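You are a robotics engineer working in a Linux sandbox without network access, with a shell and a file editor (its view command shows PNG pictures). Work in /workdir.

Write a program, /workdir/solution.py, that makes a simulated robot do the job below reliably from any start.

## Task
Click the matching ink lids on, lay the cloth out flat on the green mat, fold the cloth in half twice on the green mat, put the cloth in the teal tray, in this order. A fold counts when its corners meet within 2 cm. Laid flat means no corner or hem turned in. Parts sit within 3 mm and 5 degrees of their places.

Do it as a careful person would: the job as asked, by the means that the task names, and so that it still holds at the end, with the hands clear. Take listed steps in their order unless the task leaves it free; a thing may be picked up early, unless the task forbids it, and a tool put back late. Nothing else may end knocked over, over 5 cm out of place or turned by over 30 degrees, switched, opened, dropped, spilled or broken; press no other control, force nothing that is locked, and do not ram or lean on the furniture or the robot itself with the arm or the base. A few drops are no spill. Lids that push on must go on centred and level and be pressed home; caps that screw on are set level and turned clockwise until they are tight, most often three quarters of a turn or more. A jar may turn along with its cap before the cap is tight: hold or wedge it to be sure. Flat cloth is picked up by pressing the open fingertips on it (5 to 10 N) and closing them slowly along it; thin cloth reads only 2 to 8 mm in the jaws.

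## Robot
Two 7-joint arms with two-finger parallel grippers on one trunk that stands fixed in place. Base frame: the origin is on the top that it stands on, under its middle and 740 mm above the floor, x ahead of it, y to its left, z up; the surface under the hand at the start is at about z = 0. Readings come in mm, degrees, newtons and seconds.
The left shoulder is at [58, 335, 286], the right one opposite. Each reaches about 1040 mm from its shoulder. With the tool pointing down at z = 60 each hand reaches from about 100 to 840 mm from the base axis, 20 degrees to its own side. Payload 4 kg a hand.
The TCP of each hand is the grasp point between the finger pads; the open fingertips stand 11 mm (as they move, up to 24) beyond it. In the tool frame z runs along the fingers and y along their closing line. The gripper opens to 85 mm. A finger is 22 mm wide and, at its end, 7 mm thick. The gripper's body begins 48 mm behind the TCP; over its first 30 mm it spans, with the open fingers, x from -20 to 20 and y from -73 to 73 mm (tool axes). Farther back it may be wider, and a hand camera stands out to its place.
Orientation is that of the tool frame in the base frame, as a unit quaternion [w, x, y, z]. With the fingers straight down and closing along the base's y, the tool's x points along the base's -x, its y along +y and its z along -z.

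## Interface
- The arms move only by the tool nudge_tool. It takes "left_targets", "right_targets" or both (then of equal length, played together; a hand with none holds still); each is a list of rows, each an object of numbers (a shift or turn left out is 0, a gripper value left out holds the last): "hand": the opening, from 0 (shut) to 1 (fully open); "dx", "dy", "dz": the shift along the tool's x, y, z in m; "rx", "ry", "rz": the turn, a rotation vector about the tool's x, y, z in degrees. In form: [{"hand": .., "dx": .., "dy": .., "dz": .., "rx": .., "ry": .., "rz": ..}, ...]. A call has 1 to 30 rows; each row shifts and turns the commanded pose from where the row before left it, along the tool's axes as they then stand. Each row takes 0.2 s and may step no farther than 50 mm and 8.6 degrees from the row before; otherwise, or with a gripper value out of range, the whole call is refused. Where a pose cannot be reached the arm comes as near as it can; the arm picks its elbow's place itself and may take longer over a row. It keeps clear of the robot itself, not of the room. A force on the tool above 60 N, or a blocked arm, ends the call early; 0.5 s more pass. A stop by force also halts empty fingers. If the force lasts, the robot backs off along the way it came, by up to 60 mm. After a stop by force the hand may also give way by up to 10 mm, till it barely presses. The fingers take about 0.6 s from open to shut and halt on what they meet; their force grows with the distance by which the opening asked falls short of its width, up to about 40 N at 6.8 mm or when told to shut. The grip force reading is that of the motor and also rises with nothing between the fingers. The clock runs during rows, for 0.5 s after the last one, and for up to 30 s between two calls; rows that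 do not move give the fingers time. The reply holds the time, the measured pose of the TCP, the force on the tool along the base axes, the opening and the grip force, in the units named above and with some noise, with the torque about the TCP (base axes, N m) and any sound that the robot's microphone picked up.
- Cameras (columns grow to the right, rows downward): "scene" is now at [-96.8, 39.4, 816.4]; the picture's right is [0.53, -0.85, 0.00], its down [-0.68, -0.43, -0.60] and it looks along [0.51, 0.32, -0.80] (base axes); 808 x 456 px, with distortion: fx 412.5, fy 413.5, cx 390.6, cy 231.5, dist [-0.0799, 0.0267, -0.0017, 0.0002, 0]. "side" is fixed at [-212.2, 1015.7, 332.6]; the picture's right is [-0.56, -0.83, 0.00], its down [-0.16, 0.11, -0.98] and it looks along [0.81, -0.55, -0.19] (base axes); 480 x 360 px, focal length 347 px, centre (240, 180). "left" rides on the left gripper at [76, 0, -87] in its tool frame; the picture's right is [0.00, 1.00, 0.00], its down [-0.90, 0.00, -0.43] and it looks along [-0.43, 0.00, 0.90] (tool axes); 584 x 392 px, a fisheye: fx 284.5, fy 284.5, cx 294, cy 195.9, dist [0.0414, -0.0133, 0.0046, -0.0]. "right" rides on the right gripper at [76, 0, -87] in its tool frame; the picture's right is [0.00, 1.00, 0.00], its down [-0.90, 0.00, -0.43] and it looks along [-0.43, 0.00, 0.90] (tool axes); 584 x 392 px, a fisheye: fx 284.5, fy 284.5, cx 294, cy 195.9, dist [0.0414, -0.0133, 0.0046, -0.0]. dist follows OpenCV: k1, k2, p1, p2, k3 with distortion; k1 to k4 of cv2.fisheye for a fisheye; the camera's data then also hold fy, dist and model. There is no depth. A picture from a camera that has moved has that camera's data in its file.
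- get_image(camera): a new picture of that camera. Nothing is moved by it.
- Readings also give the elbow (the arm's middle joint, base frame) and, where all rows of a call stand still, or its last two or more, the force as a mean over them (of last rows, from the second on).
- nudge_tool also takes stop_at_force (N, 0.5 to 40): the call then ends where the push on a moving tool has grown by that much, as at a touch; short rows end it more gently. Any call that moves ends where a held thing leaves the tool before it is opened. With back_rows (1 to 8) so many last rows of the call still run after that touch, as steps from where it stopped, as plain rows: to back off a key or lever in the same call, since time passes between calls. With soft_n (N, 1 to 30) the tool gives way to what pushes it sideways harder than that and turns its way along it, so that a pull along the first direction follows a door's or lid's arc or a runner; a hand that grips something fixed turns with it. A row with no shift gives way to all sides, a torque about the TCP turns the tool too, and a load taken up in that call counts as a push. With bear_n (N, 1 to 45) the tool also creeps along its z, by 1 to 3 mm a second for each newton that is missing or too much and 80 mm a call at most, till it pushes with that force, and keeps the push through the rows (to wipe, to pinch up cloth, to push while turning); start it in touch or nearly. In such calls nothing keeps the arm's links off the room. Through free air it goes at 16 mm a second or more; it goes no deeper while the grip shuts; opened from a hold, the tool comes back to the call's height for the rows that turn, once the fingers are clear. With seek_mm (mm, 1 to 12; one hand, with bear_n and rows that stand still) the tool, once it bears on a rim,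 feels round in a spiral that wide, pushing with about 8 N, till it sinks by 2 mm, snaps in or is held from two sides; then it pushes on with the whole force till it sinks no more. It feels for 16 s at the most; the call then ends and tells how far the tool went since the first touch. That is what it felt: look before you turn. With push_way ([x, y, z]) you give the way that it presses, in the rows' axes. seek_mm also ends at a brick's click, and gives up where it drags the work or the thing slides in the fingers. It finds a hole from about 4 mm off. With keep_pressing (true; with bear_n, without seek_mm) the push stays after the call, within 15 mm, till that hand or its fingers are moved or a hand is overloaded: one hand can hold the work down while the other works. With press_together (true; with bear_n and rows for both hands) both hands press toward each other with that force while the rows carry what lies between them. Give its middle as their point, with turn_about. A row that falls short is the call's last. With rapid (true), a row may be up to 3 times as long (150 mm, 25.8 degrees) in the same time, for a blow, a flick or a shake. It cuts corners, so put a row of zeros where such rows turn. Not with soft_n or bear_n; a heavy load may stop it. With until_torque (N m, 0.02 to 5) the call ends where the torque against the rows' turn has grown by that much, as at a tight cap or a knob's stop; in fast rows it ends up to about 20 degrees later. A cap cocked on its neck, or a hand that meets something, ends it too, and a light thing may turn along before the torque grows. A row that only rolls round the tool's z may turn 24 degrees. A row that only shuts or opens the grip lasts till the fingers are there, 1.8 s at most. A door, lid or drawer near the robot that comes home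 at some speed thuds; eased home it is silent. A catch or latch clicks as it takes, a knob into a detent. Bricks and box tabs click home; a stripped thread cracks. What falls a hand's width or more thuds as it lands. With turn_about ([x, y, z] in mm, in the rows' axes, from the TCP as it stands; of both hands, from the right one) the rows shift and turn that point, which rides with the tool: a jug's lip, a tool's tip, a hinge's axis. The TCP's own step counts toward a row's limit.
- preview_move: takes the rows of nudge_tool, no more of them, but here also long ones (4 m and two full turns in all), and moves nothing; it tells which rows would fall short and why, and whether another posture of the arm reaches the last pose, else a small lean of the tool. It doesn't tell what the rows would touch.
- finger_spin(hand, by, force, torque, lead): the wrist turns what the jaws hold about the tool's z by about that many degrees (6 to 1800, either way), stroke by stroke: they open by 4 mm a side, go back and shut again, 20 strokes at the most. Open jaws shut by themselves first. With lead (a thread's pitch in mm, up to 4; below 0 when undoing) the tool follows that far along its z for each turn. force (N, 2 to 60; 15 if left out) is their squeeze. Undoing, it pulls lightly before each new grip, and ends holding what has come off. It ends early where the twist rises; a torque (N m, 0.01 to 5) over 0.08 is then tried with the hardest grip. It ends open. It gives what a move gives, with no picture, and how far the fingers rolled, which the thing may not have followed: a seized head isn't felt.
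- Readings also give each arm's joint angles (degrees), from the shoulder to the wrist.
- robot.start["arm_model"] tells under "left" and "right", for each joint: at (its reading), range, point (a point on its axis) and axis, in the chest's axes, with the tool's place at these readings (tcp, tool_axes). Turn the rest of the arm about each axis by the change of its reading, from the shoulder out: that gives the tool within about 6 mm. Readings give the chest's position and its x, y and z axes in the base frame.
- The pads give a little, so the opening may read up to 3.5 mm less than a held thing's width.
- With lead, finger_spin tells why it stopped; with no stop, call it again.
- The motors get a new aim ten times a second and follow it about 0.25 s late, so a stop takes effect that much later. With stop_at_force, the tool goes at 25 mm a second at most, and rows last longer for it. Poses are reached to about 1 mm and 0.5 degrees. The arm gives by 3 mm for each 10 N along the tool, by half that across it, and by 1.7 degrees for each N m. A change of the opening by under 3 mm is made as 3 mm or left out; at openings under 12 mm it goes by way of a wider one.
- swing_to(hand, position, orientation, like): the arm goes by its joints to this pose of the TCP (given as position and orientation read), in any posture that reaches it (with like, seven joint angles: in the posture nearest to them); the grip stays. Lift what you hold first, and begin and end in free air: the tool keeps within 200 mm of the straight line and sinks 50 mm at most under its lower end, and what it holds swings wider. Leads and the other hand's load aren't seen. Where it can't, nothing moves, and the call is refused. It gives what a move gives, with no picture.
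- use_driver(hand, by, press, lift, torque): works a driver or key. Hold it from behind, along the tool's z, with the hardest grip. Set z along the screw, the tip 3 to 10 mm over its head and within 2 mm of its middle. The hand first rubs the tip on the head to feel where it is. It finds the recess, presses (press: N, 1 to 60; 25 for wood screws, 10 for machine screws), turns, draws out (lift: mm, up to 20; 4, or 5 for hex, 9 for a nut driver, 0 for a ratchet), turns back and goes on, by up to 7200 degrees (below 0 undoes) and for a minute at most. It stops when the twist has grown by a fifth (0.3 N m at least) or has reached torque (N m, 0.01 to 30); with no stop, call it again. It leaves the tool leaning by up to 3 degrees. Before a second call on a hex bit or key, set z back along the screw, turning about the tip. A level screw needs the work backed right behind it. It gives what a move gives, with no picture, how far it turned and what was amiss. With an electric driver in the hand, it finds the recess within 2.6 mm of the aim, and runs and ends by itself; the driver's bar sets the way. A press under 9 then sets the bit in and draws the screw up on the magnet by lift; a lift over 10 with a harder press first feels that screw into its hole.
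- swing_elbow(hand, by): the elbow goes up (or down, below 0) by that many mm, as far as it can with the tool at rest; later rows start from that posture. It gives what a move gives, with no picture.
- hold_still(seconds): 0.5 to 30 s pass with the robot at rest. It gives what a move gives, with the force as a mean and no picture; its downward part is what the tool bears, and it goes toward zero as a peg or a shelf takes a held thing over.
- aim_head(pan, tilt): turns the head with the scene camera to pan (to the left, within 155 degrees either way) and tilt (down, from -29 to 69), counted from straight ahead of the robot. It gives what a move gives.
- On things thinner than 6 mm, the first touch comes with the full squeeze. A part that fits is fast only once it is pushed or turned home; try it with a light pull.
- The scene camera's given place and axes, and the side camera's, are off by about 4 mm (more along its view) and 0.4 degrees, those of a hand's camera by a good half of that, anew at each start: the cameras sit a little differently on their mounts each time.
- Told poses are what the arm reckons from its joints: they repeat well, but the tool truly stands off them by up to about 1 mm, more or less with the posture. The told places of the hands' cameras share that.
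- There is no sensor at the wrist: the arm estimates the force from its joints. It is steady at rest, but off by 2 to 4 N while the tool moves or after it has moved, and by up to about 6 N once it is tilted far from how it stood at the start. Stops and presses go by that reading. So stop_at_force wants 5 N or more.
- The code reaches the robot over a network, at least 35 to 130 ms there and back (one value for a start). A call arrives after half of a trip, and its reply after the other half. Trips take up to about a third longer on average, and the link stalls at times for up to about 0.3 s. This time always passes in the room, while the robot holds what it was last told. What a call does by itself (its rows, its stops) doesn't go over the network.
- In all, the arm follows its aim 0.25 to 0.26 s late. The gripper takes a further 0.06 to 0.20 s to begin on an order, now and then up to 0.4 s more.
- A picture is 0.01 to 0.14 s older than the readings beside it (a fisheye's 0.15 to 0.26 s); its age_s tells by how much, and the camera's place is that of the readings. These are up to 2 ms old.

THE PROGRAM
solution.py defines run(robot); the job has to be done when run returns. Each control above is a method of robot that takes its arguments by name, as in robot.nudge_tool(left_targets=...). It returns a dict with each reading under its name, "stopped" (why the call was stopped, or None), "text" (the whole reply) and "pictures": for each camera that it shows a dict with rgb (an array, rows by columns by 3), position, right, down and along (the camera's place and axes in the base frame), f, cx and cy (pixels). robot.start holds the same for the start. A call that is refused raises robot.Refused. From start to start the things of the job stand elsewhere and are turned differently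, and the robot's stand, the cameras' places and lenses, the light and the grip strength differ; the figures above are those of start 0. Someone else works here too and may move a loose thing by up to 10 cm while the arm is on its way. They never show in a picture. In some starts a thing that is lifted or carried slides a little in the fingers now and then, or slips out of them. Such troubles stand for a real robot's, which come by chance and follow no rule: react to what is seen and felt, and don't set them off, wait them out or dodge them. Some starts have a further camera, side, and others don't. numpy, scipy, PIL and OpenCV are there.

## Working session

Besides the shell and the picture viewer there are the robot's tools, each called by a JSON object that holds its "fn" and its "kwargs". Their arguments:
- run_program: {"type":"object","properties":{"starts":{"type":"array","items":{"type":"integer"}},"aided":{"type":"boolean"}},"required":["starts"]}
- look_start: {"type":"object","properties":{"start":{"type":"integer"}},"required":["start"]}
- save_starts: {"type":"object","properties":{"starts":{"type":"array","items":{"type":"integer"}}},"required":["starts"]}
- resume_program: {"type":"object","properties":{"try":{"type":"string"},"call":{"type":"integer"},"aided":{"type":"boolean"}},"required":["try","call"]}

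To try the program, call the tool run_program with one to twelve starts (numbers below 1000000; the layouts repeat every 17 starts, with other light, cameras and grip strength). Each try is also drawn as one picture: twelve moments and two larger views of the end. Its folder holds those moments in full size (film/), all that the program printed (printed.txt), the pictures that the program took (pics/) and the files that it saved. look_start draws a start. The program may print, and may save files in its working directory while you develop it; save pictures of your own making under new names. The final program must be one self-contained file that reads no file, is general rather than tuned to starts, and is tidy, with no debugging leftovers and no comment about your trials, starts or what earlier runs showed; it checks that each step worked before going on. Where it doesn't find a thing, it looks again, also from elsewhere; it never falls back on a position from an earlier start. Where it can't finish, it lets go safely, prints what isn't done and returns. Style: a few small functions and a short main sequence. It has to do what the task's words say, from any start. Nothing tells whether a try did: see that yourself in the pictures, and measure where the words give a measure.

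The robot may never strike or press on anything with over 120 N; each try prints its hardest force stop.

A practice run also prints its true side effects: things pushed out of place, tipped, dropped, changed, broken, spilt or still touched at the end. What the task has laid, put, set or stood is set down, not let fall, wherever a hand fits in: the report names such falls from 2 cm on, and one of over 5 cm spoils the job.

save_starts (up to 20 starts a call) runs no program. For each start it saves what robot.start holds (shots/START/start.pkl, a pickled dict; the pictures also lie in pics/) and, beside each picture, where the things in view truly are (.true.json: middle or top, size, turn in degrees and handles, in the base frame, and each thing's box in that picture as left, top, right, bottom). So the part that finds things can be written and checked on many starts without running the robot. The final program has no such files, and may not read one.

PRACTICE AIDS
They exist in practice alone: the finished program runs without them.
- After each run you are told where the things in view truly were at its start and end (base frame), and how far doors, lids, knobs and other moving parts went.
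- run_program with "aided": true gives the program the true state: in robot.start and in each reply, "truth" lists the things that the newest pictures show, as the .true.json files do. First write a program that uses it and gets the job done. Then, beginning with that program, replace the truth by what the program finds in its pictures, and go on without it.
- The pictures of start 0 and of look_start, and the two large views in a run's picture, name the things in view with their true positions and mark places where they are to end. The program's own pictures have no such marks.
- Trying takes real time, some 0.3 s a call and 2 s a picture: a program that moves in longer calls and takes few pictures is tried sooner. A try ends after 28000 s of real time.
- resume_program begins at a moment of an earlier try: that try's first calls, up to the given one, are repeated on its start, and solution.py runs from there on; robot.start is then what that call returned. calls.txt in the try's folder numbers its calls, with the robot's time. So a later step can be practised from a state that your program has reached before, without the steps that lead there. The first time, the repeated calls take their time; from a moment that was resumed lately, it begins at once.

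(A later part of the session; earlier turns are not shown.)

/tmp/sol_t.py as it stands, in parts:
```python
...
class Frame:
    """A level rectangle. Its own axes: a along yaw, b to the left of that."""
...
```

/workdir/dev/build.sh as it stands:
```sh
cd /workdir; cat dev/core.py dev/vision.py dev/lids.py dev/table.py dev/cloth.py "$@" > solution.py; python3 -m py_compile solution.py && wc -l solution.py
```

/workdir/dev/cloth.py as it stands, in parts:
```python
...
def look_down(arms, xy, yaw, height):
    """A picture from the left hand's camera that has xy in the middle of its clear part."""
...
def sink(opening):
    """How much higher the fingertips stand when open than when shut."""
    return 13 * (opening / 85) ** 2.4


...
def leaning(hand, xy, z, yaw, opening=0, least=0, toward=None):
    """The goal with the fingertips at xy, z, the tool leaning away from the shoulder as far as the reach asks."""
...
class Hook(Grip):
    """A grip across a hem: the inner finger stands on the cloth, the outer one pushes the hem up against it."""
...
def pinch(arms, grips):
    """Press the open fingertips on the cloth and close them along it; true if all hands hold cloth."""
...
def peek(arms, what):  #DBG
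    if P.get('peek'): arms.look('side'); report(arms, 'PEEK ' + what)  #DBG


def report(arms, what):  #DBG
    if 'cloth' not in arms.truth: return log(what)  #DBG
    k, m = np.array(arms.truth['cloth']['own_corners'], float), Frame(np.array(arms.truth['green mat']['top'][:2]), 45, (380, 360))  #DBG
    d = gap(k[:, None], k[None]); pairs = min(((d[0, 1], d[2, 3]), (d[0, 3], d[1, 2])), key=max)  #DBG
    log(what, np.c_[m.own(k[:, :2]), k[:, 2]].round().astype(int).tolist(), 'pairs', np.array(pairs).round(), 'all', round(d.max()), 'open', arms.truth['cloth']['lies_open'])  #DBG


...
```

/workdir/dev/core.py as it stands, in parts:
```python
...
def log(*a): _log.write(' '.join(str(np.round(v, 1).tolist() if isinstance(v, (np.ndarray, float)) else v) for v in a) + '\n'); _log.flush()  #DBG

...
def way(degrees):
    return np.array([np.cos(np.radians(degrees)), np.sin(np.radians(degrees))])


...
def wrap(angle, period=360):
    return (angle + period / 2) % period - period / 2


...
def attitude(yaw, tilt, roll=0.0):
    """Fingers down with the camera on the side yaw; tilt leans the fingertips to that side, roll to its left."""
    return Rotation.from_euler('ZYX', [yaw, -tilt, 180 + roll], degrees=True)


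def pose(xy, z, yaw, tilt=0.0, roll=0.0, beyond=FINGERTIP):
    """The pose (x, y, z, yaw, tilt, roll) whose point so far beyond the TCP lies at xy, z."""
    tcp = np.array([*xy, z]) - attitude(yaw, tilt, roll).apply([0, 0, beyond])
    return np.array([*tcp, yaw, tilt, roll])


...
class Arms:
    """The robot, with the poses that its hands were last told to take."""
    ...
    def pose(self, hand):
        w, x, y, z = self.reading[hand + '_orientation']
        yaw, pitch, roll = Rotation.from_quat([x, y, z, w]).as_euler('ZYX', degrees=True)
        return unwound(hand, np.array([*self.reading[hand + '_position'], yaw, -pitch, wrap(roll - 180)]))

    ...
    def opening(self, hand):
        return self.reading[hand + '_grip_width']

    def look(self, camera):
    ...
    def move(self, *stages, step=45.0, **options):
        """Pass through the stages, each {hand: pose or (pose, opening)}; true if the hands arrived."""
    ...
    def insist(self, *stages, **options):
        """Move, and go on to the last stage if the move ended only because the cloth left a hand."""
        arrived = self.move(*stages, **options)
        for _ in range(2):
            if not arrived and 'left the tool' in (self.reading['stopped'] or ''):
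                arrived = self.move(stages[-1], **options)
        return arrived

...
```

{"fn": "resume_program", "kwargs": {"try": "075_start8", "call": 96, "aided": true}}

```text
start 8: the program ran to its end; ended at 251 s after 33 calls; force stops 0; side effects: none; picture: runs/077_start8/film.png
truly, at the start (base frame, mm): ink pad block middle [417.0, 302.0, 13.0], turned -133.0 degrees; red ink pad lid middle [298.0, 323.0, 8.0], turned 101.0 degrees; green ink pad lid middle [417.0, 412.0, 8.0], turned 107.0 degrees; blue ink pad lid middle [339.0, 392.0, 8.0], turned -154.0 degrees; cloth middle [592.0, 162.0, 18.0], its own corners [[632.0, 98.0, 1.0], [537.0, 74.0, 1.0], [471.0, 209.0, 1.0], [685.0, 295.0, 20.0]], 32% lying open; green mat top [677.0, 500.0, 2.0], turned -135.0 degrees; cloth tray top [893.0, 745.0, 4.0], turned -135.0 degrees
truly, at the end (base frame, mm): ink pad block middle [417.0, 302.0, 13.0], turned -133.0 degrees; red ink pad lid middle [298.0, 323.0, 8.0], turned 101.0 degrees; green ink pad lid middle [417.0, 412.0, 8.0], turned 107.0 degrees; blue ink pad lid middle [339.0, 392.0, 8.0], turned -154.0 degrees; cloth middle [861.0, 737.0, 14.0], its own corners [[948.0, 730.0, 13.0], [905.0, 752.0, 5.0], [956.0, 750.0, 5.0], [953.0, 759.0, 14.0]], 24% lying open; green mat top [677.0, 500.0, 2.0], turned -135.0 degrees; cloth tray top [893.0, 745.0, 4.0], turned -135.0 degrees; teal tray middle [893.0, 745.0, 13.0], turned -135.0 degrees
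```

```bash
cd /workdir; python3 dev/seq.py 300 077
```

```text
NOTE [[-2.0,-5.9,6.6]]
GRIP [(5.1,(33.0))]
PEEK hooked [[-21,100,10],[-16,97,3],[-11,99,4],[-23,105,7]] pairs [5.0,5.0] all 13 open 0.2
PEEK raised [[-32,93,10],[-21,92,3],[-20,93,5],[-32,98,8]] pairs [6.0,3.0] all 13 open 0.2
NOTE splay 15
[9] t=21 ['left hand out of reach, approached as far as the arm can: row 7 (row 7: the arm would meet the other arm; short by 21.0 mm and 6.0 degrees)']

   resync left [-10.1, -5.5, 119.8, 1.3, -0.0, -6.5]
PEEK under [[-30,83,11],[-23,89,3],[-22,90,5],[-34,96,8]] pairs [13.0,14.0] all 14 open 0.2
GRIP 3.5
PEEK held [[-24,65,10],[-23,87,3],[-22,86,4],[-34,91,10]] pairs [23.0,14.0] all 27 open 0.2
[18] t=2 ['right hand out of reach, approached as far as the arm can: row 2 (row 2: the arm would meet the other arm; short by 17.0 mm and 0.0 degrees)', 'the left upper arm leant
   resync right [212.6, 553.7, -118.6, 25.6, 32.9, -0.1]
PEEK up [[-23,57,91],[-34,21,61],[-31,25,66],[-37,59,64]] pairs [30.0,7.0] all 48 open 0.1
PEEK over [[442,-16,104],[395,26,53],[395,10,64],[429,10,70]] pairs [45.0,20.0] all 81 open 0.2
PEEK touch [[392,-16,34],[364,28,5],[363,4,5],[392,6,8]] pairs [34.0,23.0] all 59 open 0.2
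PEEK down [[354,-28,13],[339,17,5],[375,-20,5],[378,-12,14]] pairs [48.0,12.0] all 51 open 0.2
STAGE TRAY [[354,-29,13],[339,17,5],[374,-21,5],[378,-12,14]] pairs [49.0,13.0] all 51 open 0.2
```

View /tmp/a.png

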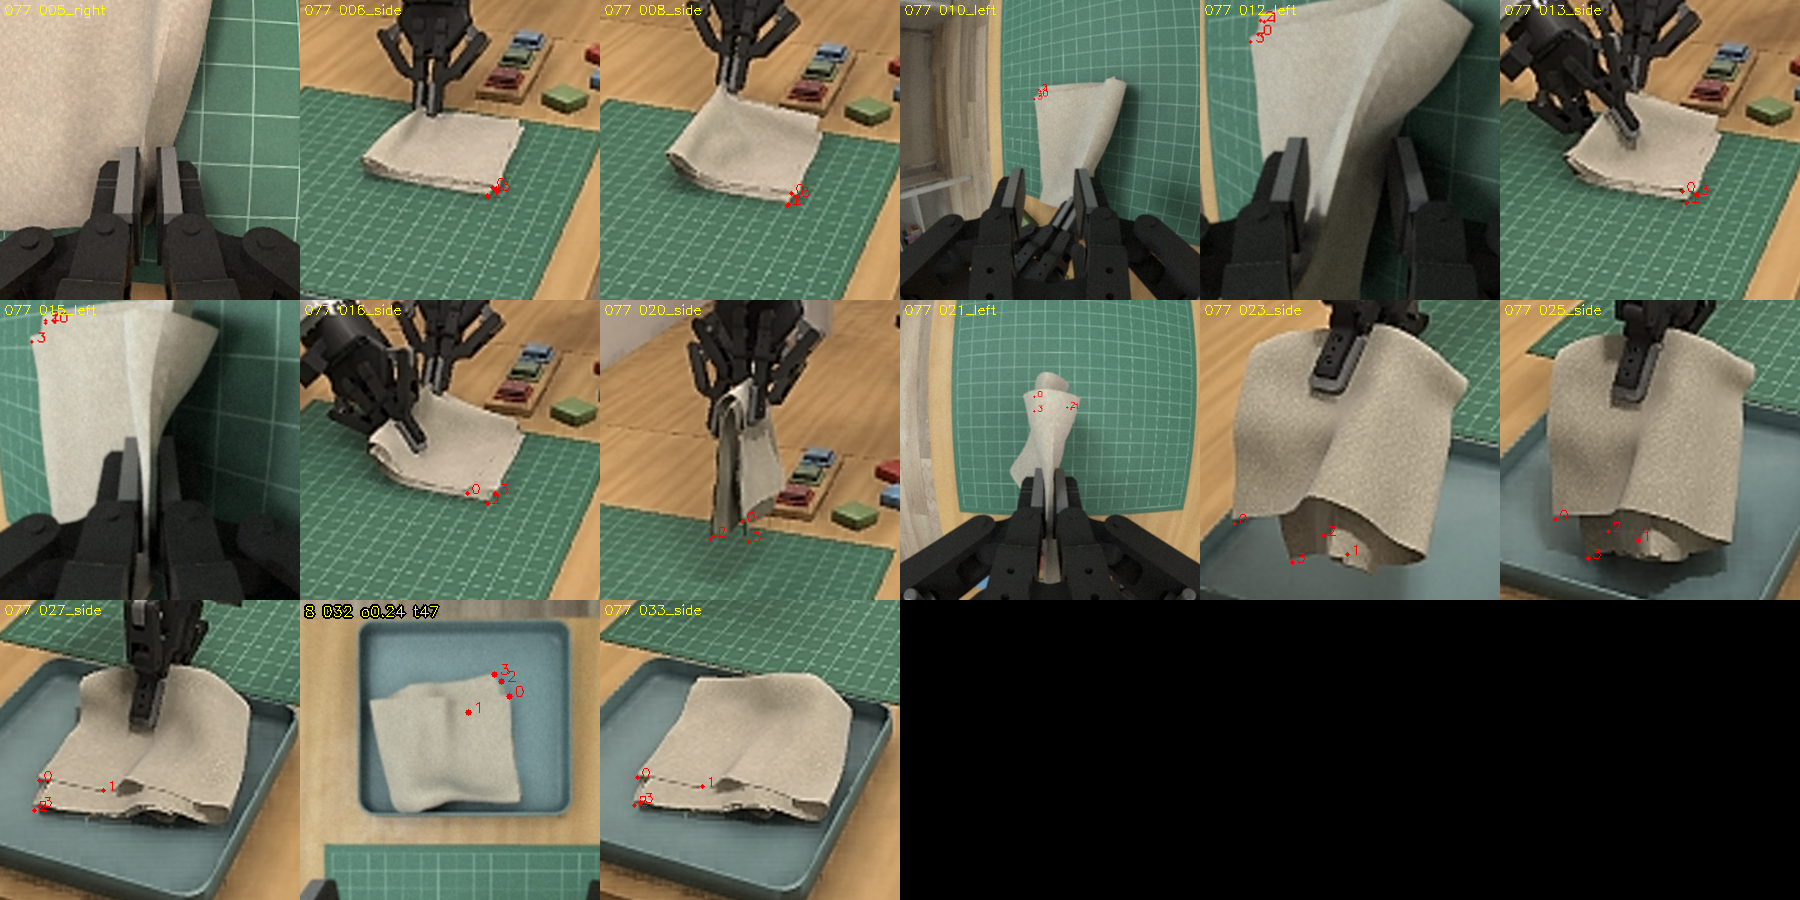

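```bash
cd /workdir; cat > dev/z7.py <<'EOF'


P = dict(peek=True, bite=36, free=188, lay=135)
def held(xy, z, bar, splay, lean, opening=0):
    """Fingertips at xy, their lowest corner at z; the tool tilted along the bar, then leant about it."""
    turn = Rotation.from_rotvec(np.r_[way(bar), 0] * -lean, degrees=True) * attitude(bar, splay)
    low = np.abs(turn.as_matrix()[2, :2]) @ (11, opening / 2 + 6)
    turned, pitch, roll = turn.as_euler('ZYX', degrees=True)
    return pose(xy, z + low - sink(opening), turned, -pitch, wrap(roll - 180)), opening

def to_tray(arms, mat, tray, corner, yaw):
    inward = way(yaw + 45)
    pin = corner + P['bite'] * inward
    def at(z, w, step=7):
        return {L: held(pin - w / 2 * inward, z, yaw + 135, 0, min(np.degrees(step / (w + 7)), 16), w if w > 12 else 0)}
    arms.move(at(110, 48), at(40, 48), at(3.5, 48), step=25); arms.look(L)
    arms.insist(at(3.5, 38), at(3.5, 28)); arms.look(L); peek(arms, 'closing')
    arms.insist(at(4, 20), at(5, 14), at(6, 0), at(6, 0)); arms.look(L); log('GRIP', arms.opening(L)); peek(arms, 'held')
    free, xy = P['free'], pin
    arms.insist({L: held(xy + 10 * inward, 60, yaw + 135, 0, 10)}, {L: held(xy + 90 * inward, free + 40, yaw + 135, 0, 0)}, step=20); peek(arms, 'up'); arms.look(L)
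    out, end = way(tray.yaw + P['lay']), tray.at(-78, 68)
    on = lambda back, z, opening=0: {L: leaning(L, end - back * out, z, tray.yaw + 45, opening)}
    arms.insist({L: held(xy + 90 * inward, free + 45, yaw + 45, 0, 0)}, on(205, free + 45), step=25); peek(arms, 'over')
    arms.insist(on(205, free + 12), on(150, free - 22), step=12); peek(arms, 'touch')
    arms.insist(on(95, 105), on(45, 42), on(22, 12), step=12); peek(arms, 'down')
    arms.insist(on(22, 12, 24))
    arms.insist(on(8, 45, 24), on(0, 120, 24), step=12)
    look_down(arms, tray.middle, mat.yaw, 400)
    report(arms, 'STAGE TRAY'); arms.look('side')

def run(robot):
    arms = Arms(robot); arms.look('scene')
    mat = Frame(np.array(arms.truth['green mat']['top'][:2]), 45, (380, 360))
    tray = Frame(np.array(arms.truth['cloth tray']['top'][:2]), 45, (204, 224))
    to_tray(arms, mat, tray, mat.at(-161.5, -40), 45.4)
EOF
bash dev/build.sh dev/z7.py
```

```text
1093 solution.py
```

{"fn": "resume_program", "kwargs": {"try": "075_start8", "call": 96, "aided": true}}

```text
start 8: the program ran to its end; ended at 250 s after 27 calls; force stops 0; side effects: none; picture: runs/078_start8/film.png
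truly, at the start (base frame, mm): ink pad block middle [417.0, 302.0, 13.0], turned -133.0 degrees; red ink pad lid middle [298.0, 323.0, 8.0], turned 101.0 degrees; green ink pad lid middle [417.0, 412.0, 8.0], turned 107.0 degrees; blue ink pad lid middle [339.0, 392.0, 8.0], turned -154.0 degrees; cloth middle [592.0, 162.0, 18.0], its own corners [[632.0, 98.0, 1.0], [537.0, 74.0, 1.0], [471.0, 209.0, 1.0], [685.0, 295.0, 20.0]], 32% lying open; green mat top [677.0, 500.0, 2.0], turned -135.0 degrees; cloth tray top [893.0, 745.0, 4.0], turned -135.0 degrees
truly, at the end (base frame, mm): ink pad block middle [417.0, 302.0, 13.0], turned -133.0 degrees; red ink pad lid middle [298.0, 323.0, 8.0], turned 101.0 degrees; green ink pad lid middle [417.0, 412.0, 8.0], turned 107.0 degrees; blue ink pad lid middle [339.0, 392.0, 8.0], turned -154.0 degrees; cloth middle [867.0, 717.0, 22.0], its own corners [[952.0, 735.0, 7.0], [906.0, 674.0, 5.0], [918.0, 692.0, 5.0], [947.0, 712.0, 12.0]], 21% lying open; green mat top [677.0, 500.0, 2.0], turned -135.0 degrees; cloth tray top [893.0, 745.0, 4.0], turned -135.0 degrees; teal tray middle [893.0, 745.0, 13.0], turned -135.0 degrees
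```

```bash
cd /workdir; cat > dev/z8.py <<'EOF'


P = dict(peek=True, bite3=58, lay=128)
def to_tray(arms, mat, tray, corner, yaw):
    drop = 197
    hook = Hook(L, corner, way(yaw + 45), yaw - 45, P['bite3'], 3)
    out, end = way(tray.yaw + P['lay']), tray.at(-78, 68)
    at = lambda back, z, opening=0: {L: leaning(L, end - back * out, z, tray.yaw + 45, opening)}
    pinch(arms, [hook]); arms.look(L)
    peek(arms, 'hooked')
    arms.insist({L: hook.at(50)}, {L: hook.at(drop + 25, 0, -30 * hook.out)}, step=28); peek(arms, 'up'); arms.look(L)
    arms.insist(at(170, drop + 15), step=28)
    peek(arms, 'hang')
    arms.insist(at(170, drop - 25), at(115, 0.45 * drop), at(55, 12), step=15); peek(arms, 'down')
    arms.insist(at(47, 9, 20))
    arms.insist(at(37, 6, 45)); arms.look(L); peek(arms, 'open')
    arms.move(at(37, 50, 45), at(37, 120, 45), step=15)
    look_down(arms, tray.middle, mat.yaw, 400)
    report(arms, 'STAGE TRAY'); arms.look('side')

def run(robot):
    arms = Arms(robot); arms.look('scene')
    mat = Frame(np.array(arms.truth['green mat']['top'][:2]), 45, (380, 360))
    tray = Frame(np.array(arms.truth['cloth tray']['top'][:2]), 45, (204, 224))
    to_tray(arms, mat, tray, mat.at(-11, 102), 45.4)
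EOF
bash dev/build.sh dev/z8.py
```

```text
1083 solution.py
```

{"fn": "resume_program", "kwargs": {"try": "075_start8", "call": 96, "aided": true}}

```text
start 8: the program ran to its end; ended at 228 s after 21 calls; force stops 0; side effects: none; picture: runs/079_start8/film.png
truly, at the start (base frame, mm): ink pad block middle [417.0, 302.0, 13.0], turned -133.0 degrees; red ink pad lid middle [298.0, 323.0, 8.0], turned 101.0 degrees; green ink pad lid middle [417.0, 412.0, 8.0], turned 107.0 degrees; blue ink pad lid middle [339.0, 392.0, 8.0], turned -154.0 degrees; cloth middle [592.0, 162.0, 18.0], its own corners [[632.0, 98.0, 1.0], [537.0, 74.0, 1.0], [471.0, 209.0, 1.0], [685.0, 295.0, 20.0]], 32% lying open; green mat top [677.0, 500.0, 2.0], turned -135.0 degrees; cloth tray top [893.0, 745.0, 4.0], turned -135.0 degrees
truly, at the end (base frame, mm): ink pad block middle [417.0, 302.0, 13.0], turned -133.0 degrees; red ink pad lid middle [298.0, 323.0, 8.0], turned 101.0 degrees; green ink pad lid middle [417.0, 412.0, 8.0], turned 107.0 degrees; blue ink pad lid middle [339.0, 392.0, 8.0], turned -154.0 degrees; cloth middle [901.0, 740.0, 15.0], its own corners [[795.0, 737.0, 13.0], [884.0, 844.0, 5.0], [823.0, 726.0, 6.0], [811.0, 732.0, 5.0]], 30% lying open; green mat top [677.0, 500.0, 2.0], turned -135.0 degrees; cloth tray top [893.0, 745.0, 4.0], turned -135.0 degrees; teal tray middle [893.0, 745.0, 13.0], turned -135.0 degrees
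```

```bash
cd /workdir; python3 dev/seq.py 300 078 079
```

```text
PEEK closing [[-13,98,9],[-17,96,3],[-13,100,5],[-15,103,7]] pairs [5.0,5.0] all 8 open 0.3
GRIP 3.9
PEEK held [[-13,98,9],[-17,96,3],[-13,100,5],[-16,103,7]] pairs [6.0,5.0] all 8 open 0.2
PEEK up [[-64,34,59],[-38,-27,67],[-43,-29,62],[-61,-3,57]] pairs [37.0,7.0] all 66 open 0.1
PEEK over [[414,-64,79],[339,-95,66],[346,-84,63],[395,-75,66]] pairs [25.0,13.0] all 81 open 0.1
PEEK touch [[371,-25,6],[286,-46,5],[303,-43,5],[350,-39,5]] pairs [25.0,17.0] all 87 open 0.1
PEEK down [[361,-27,7],[284,-38,5],[306,-35,5],[340,-40,12]] pairs [25.0,22.0] all 77 open 0.2
STAGE TRAY [[361,-28,7],[285,-39,5],[306,-35,5],[341,-41,12]] pairs [24.0,22.0] all 76 open 0.2
NOTE [[-4.6,0.8,12.1]]
GRIP [(3.5,(0.0))]
PEEK hooked [[-36,59,29],[-25,88,3],[-45,64,6],[-45,66,13]] pairs [20.0,31.0] all 41 open 0.2
PEEK up [[-66,33,251],[34,61,48],[-72,40,227],[-74,41,235]] pairs [19.0,209.0] all 228 open 0.1
PEEK hang [[340,-29,238],[322,28,37],[351,-46,219],[345,-45,223]] pairs [23.0,199.0] all 210 open 0.1
PEEK down [[277,57,43],[389,96,5],[281,45,18],[276,45,24]] pairs [22.0,121.0] all 125 open 0.3
PEEK open [[255,82,28],[390,97,5],[263,57,6],[259,69,5]] pairs [27.0,133.0] all 138 open 0.3
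STAGE TRAY [[251,84,13],[390,97,5],[263,57,6],[259,69,5]] pairs [19.0,133.0] all 139 open 0.3
```

View /tmp/a.png

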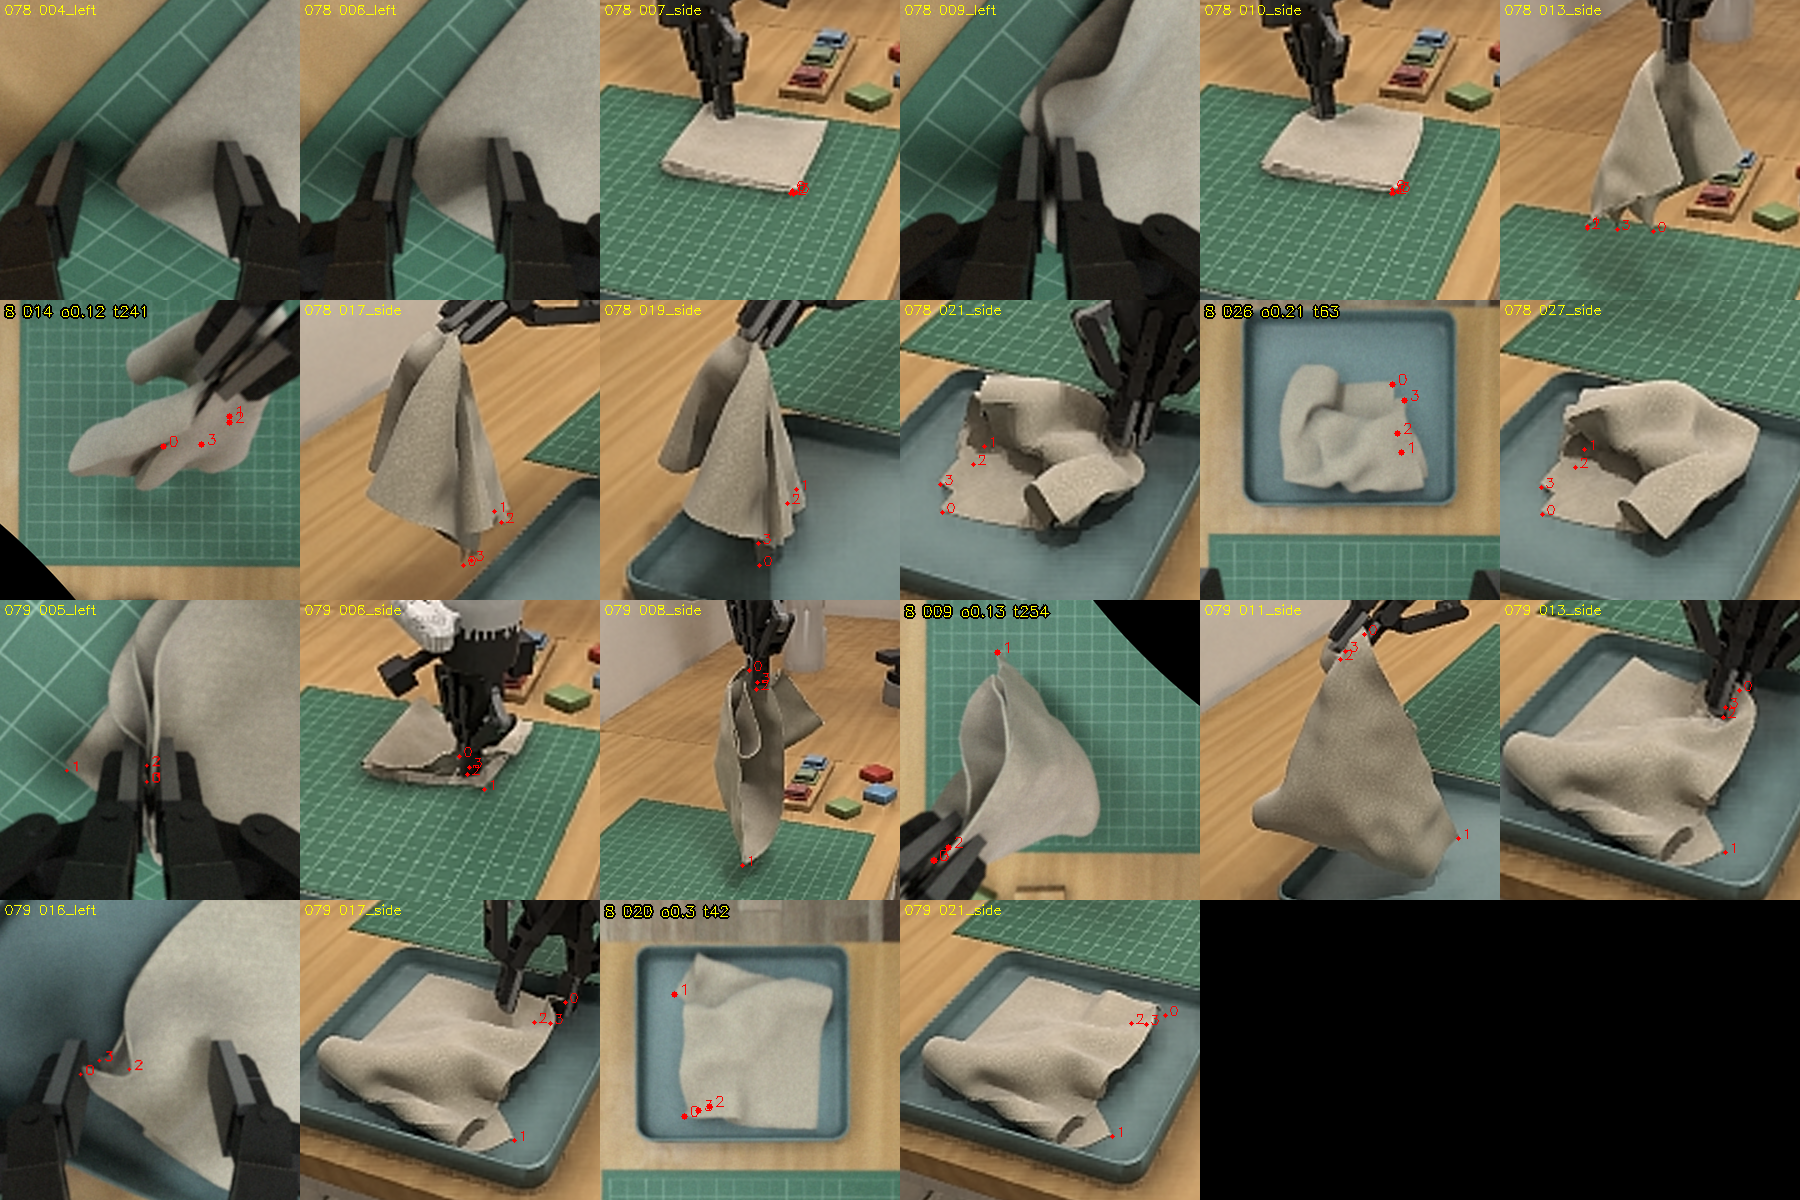

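```bash
cd /workdir; ls; ls dev; wc -l dev/core.py dev/vision.py dev/lids.py dev/table.py dev/cloth.py; cat dev/build.sh; cat dev/core.py
```

```text
__pycache__
dev
pics
runs
shots
solution.py
start0
build.sh
cloth.py
cloth_037.py
cloth_038.py
cloth_057.py
colstat.py
core.py
crop.py
e1.py
e2.py
e3.py
e4.py
e5.py
e6.py
e7.py
e8.py
e8b.py
e9.py
fake.py
geo.py
grid.py
hand.py
last.sh
lastlooks.sh
lib.py
lids.py
load.py
m1.py
padgeo.py
seq.py
sheet.py
showmask.py
story.py
table.py
tcal.py
tips.py
tlid.py
tmask.py
top.py
trim.py
ttable.py
tv.py
vision.py
x0.py
x1.py
x10.py
x11.py
x2.py
x3.py
x4.py
x5.py
x6.py
x7.py
x8.py
x9.py
y1.py
y2.py
y3.py
y4.py
y5.py
y6.py
y7.py
y8.py
y9.py
z1.py
z2.py
z3.py
z4.py
z5.py
z6.py
z7.py
z8.py
zc.py
zoom.py
  205 dev/core.py
   87 dev/vision.py
  233 dev/lids.py
   97 dev/table.py
  436 dev/cloth.py
 1058 total
cd /workdir; cat dev/core.py dev/vision.py dev/lids.py dev/table.py dev/cloth.py "$@" > solution.py; python3 -m py_compile solution.py && wc -l solution.py
import pickle  #DBG
import time  #DBG
from itertools import combinations, product

import cv2
import numpy as np
from scipy import ndimage, optimize
from scipy.spatial.transform import Rotation

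_log = open('log.txt', 'w')  #DBG
def log(*a): _log.write(' '.join(str(np.round(v, 1).tolist() if isinstance(v, (np.ndarray, float)) else v) for v in a) + '\n'); _log.flush()  #DBG

L, R = 'left', 'right'
SHOULDER = {L: np.array([58., 335., 286.]), R: np.array([58., -335., 286.])}
WRIST_BACK = 310            # from the TCP to the wrist, mm
UPPER_ARM, FOREARM = 420, 314
REACH = (256, 720)          # usable distance of the wrist from the shoulder, mm
FINGERTIP = 24              # how far the shut fingertips stand beyond the TCP, mm


class Trouble(Exception):
    """A step did not go as it should."""


# ---------------------------------------------------------------- geometry

def unit(v):
    return np.asarray(v, float) / np.linalg.norm(v)


def way(degrees):
    return np.array([np.cos(np.radians(degrees)), np.sin(np.radians(degrees))])


def heading(v):
    return np.degrees(np.arctan2(v[1], v[0]))


def wrap(angle, period=360):
    return (angle + period / 2) % period - period / 2


def gap(a, b):
    return np.linalg.norm(np.subtract(a, b), axis=-1)


def attitude(yaw, tilt, roll=0.0):
    """Fingers down with the camera on the side yaw; tilt leans the fingertips to that side, roll to its left."""
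    return Rotation.from_euler('ZYX', [yaw, -tilt, 180 + roll], degrees=True)


def pose(xy, z, yaw, tilt=0.0, roll=0.0, beyond=FINGERTIP):
    """The pose (x, y, z, yaw, tilt, roll) whose point so far beyond the TCP lies at xy, z."""
    tcp = np.array([*xy, z]) - attitude(yaw, tilt, roll).apply([0, 0, beyond])
    return np.array([*tcp, yaw, tilt, roll])


def wrist(hand, p):
    """Where the wrist is in pose p, seen from the shoulder."""
    return p[:3] - attitude(*p[3:]).apply([0, 0, WRIST_BACK]) - SHOULDER[hand]


def elbow_circle(w):
    """The middle of the circle on which the elbow lies for a wrist at w, and the way to its top."""
    along = (w @ w + UPPER_ARM ** 2 - FOREARM ** 2) / (2 * w @ w) * w
    return along, unit([0, 0, 1] - w[2] * w / (w @ w)) * np.sqrt(max(UPPER_ARM ** 2 - along @ along, 1))


def reaches(hand, p):
    """Whether the arm can take pose p with its elbow up and its wrist not bent too far."""
    w = wrist(hand, p)
    bend = unit(w - sum(elbow_circle(w))) @ attitude(*p[3:]).apply([0, 0, 1])
    return REACH[0] <= np.linalg.norm(w) <= REACH[1] and abs(wrap(p[3] - heading(w))) < 135 and bend > -0.2


def unwound(hand, p):
    """The same pose, its yaw counted so that the last joint stays within its range."""
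    outward = heading(wrist(hand, p))
    return np.array([*p[:3], outward + wrap(p[3] - outward), *p[4:]])


def kept_in_reach(hand, p):
    """Pose p, shifted level towards or away from the shoulder if the arm can't get there."""
    w = wrist(hand, p)
    span = np.clip(np.linalg.norm(w), REACH[0] - 2, REACH[1] + 6)
    level = unit(w[:2]) * np.sqrt(max(span ** 2 - w[2] ** 2, 1))
    return p + np.r_[level - w[:2], 0, 0, 0, 0]


def row(a, b, opening):
    """The row of nudge_tool that leads from pose a to pose b."""
    back = attitude(*a[3:]).inv()
    values = [*back.apply((b - a)[:3]) / 1000, *(back * attitude(*b[3:])).as_rotvec(degrees=True)]
    step = dict(zip(('dx', 'dy', 'dz', 'rx', 'ry', 'rz'), map(float, values)))
    return step if opening is None else {**step, 'hand': float(opening) / 85}


# ---------------------------------------------------------------- the arms

class Arms:
    """The robot, with the poses that its hands were last told to take."""

    def __init__(self, robot):
        self.robot = robot
        self.reading = robot.start
        self.aim = {hand: self.pose(hand) for hand in SHOULDER}
        self.heard = ''
        self.n = 0  #DBG
        self.truth = {t['name']: t for t in robot.start.get('truth', [])}  #DBG
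        self.rng = np.random.default_rng(int(abs(robot.start['left_position'][0] * 1000 + robot.start['right_position'][2] * 10 + robot.start['left_position'][1] * 77)))  #DBG

    def pose(self, hand):
        w, x, y, z = self.reading[hand + '_orientation']
        yaw, pitch, roll = Rotation.from_quat([x, y, z, w]).as_euler('ZYX', degrees=True)
        return unwound(hand, np.array([*self.reading[hand + '_position'], yaw, -pitch, wrap(roll - 180)]))

    def tip(self, hand):
        p = self.pose(hand)
        return p[:3] + attitude(*p[3:]).apply([0, 0, FINGERTIP])

    def opening(self, hand):
        return self.reading[hand + '_grip_width']

    def look(self, camera):
        reply = self.robot.get_image(camera=camera)  #DBG
        self.n += 1  #DBG
        self.truth.update({t['name']: t for t in reply.get('truth', [])})  #DBG
        c = self.truth.get('cloth', {})  #DBG
        log(f'[{self.n}] picture {camera}', c.get('own_corners'), c.get('lies_open'), c.get('top_z'))  #DBG
        pickle.dump((reply['pictures'][camera], self.truth, {k: v for k, v in self.reading.items() if k not in ('pictures', 'truth', 'arm_model')}), open(f'look{self.n:03d}_{camera}.pkl', 'wb'))  #DBG
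        return reply['pictures'][camera]  #DBG
        return self.robot.get_image(camera=camera)['pictures'][camera]

    def nudge(self, rows, **options):
        self.reading = self.robot.nudge_tool(**{hand + '_targets': rows[hand] for hand in rows}, **options)
        self.heard += ''.join(line for line in self.reading['text'].splitlines() if line.startswith('heard'))
        self.n += 1  #DBG
        r = self.reading  #DBG
        log(f"[{self.n}] t={r['time_s']}", *[f"{h[0]} n={len(rows[h])} p={np.round(self.pose(h), 1).tolist()} F={r[h + '_force']} w={r[h + '_grip_width']} gf={r[h + '_finger_force']}" for h in rows], [l[:170] for l in r['text'].split('\n') if not l.startswith(('left_', 'right_', 'left joints', 'right joints', 'time_s', 'chest', 'head'))] or '')  #DBG

    def move(self, *stages, step=45.0, **options):
        """Pass through the stages, each {hand: pose or (pose, opening)}; true if the hands arrived."""
        rows = {hand: [] for hand in stages[0]}
        for stage in stages:
            goals = {hand: goal if isinstance(goal, tuple) else (goal, None) for hand, goal in stage.items()}
            for poses in self._path({hand: unwound(hand, p) for hand, (p, _) in goals.items()}, step):
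                for hand, p in poses.items():
                    rows[hand].append(row(self.aim[hand], p, goals[hand][1]))
                    self.aim[hand] = p
        for first in range(0, len(rows[hand]), 30):
            self.nudge({hand: rows[hand][first:first + 30] for hand in rows}, **options)
            if self.reading['stopped']:
                break
        astray = [hand for hand in rows if self.reading['stopped'] or self._astray(hand)]
        for hand in astray:
            log('   resync', hand, self.pose(hand) - self.aim[hand])  #DBG
            self.aim[hand] = self.pose(hand)
        return not astray

    def go(self, hand, *goals, **options):
        return self.move(*({hand: goal} for goal in goals), **options)

    def halted(self, *stages, **options):
        """Move; true if something stopped the move."""
        self.move(*stages, **options)
        return bool(self.reading['stopped'])

    def insist(self, *stages, **options):
        """Move, and go on to the last stage if the move ended only because the cloth left a hand."""
        arrived = self.move(*stages, **options)
        for _ in range(2):
            if not arrived and 'left the tool' in (self.reading['stopped'] or ''):
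                arrived = self.move(stages[-1], **options)
        return arrived

    def ease(self, hand):
        """Take the push off a hand that bears on something, leaving it where it is."""
        push = max(self.reading[hand + '_force'][2] - 3, 0)
        self.aim[hand] = self.pose(hand) - [0, 0, 0.3 * push, 0, 0, 0]
        self.go(hand, self.pose(hand))
        self.aim[hand] = self.pose(hand)

    def raise_elbows(self):
        """Bring back up an elbow that has swung out sideways, where it could meet the room."""
        for hand in SHOULDER:
            middle, top = elbow_circle(wrist(hand, self.pose(hand)))
            elbow = self.reading[hand + '_elbow'] - SHOULDER[hand] - middle
            if unit(elbow) @ unit(top) < 0.9:
                self.reading = self.robot.swing_elbow(hand=hand, by=float(max(top[2] - elbow[2], 10)))
                self.n += 1  #DBG
                log(f'[{self.n}] ELBOW', hand, elbow, top, self.reading[hand + '_elbow'] - SHOULDER[hand] - middle, self.reading[hand + '_joint angles'], self.reading['text'][-300:].replace('\n', ' '))  #DBG

    def _astray(self, hand):
        give = 3 + 1.5 * max(np.linalg.norm(self.reading[hand + '_force']) - 1, 0)
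        return np.abs(self.pose(hand) - self.aim[hand]).max() > give

    def _path(self, goals, step):
        """Evenly spaced poses from the present aims to the goals, none too far from the one before."""
        for count in range(1, 400):
            path = [{hand: kept_in_reach(hand, self.aim[hand] + (goal - self.aim[hand]) * t)
                     for hand, goal in goals.items()} for t in np.linspace(0, 1, count + 1)[1:]]
            moves = np.diff([[self.aim[hand] for hand in goals]] + [list(p.values()) for p in path], axis=0)
            if np.linalg.norm(moves[..., :3], axis=-1).max() <= step and np.linalg.norm(moves[..., 3:], axis=-1).max() <= 8:
                return path
        raise Trouble('no way to that pose')
```

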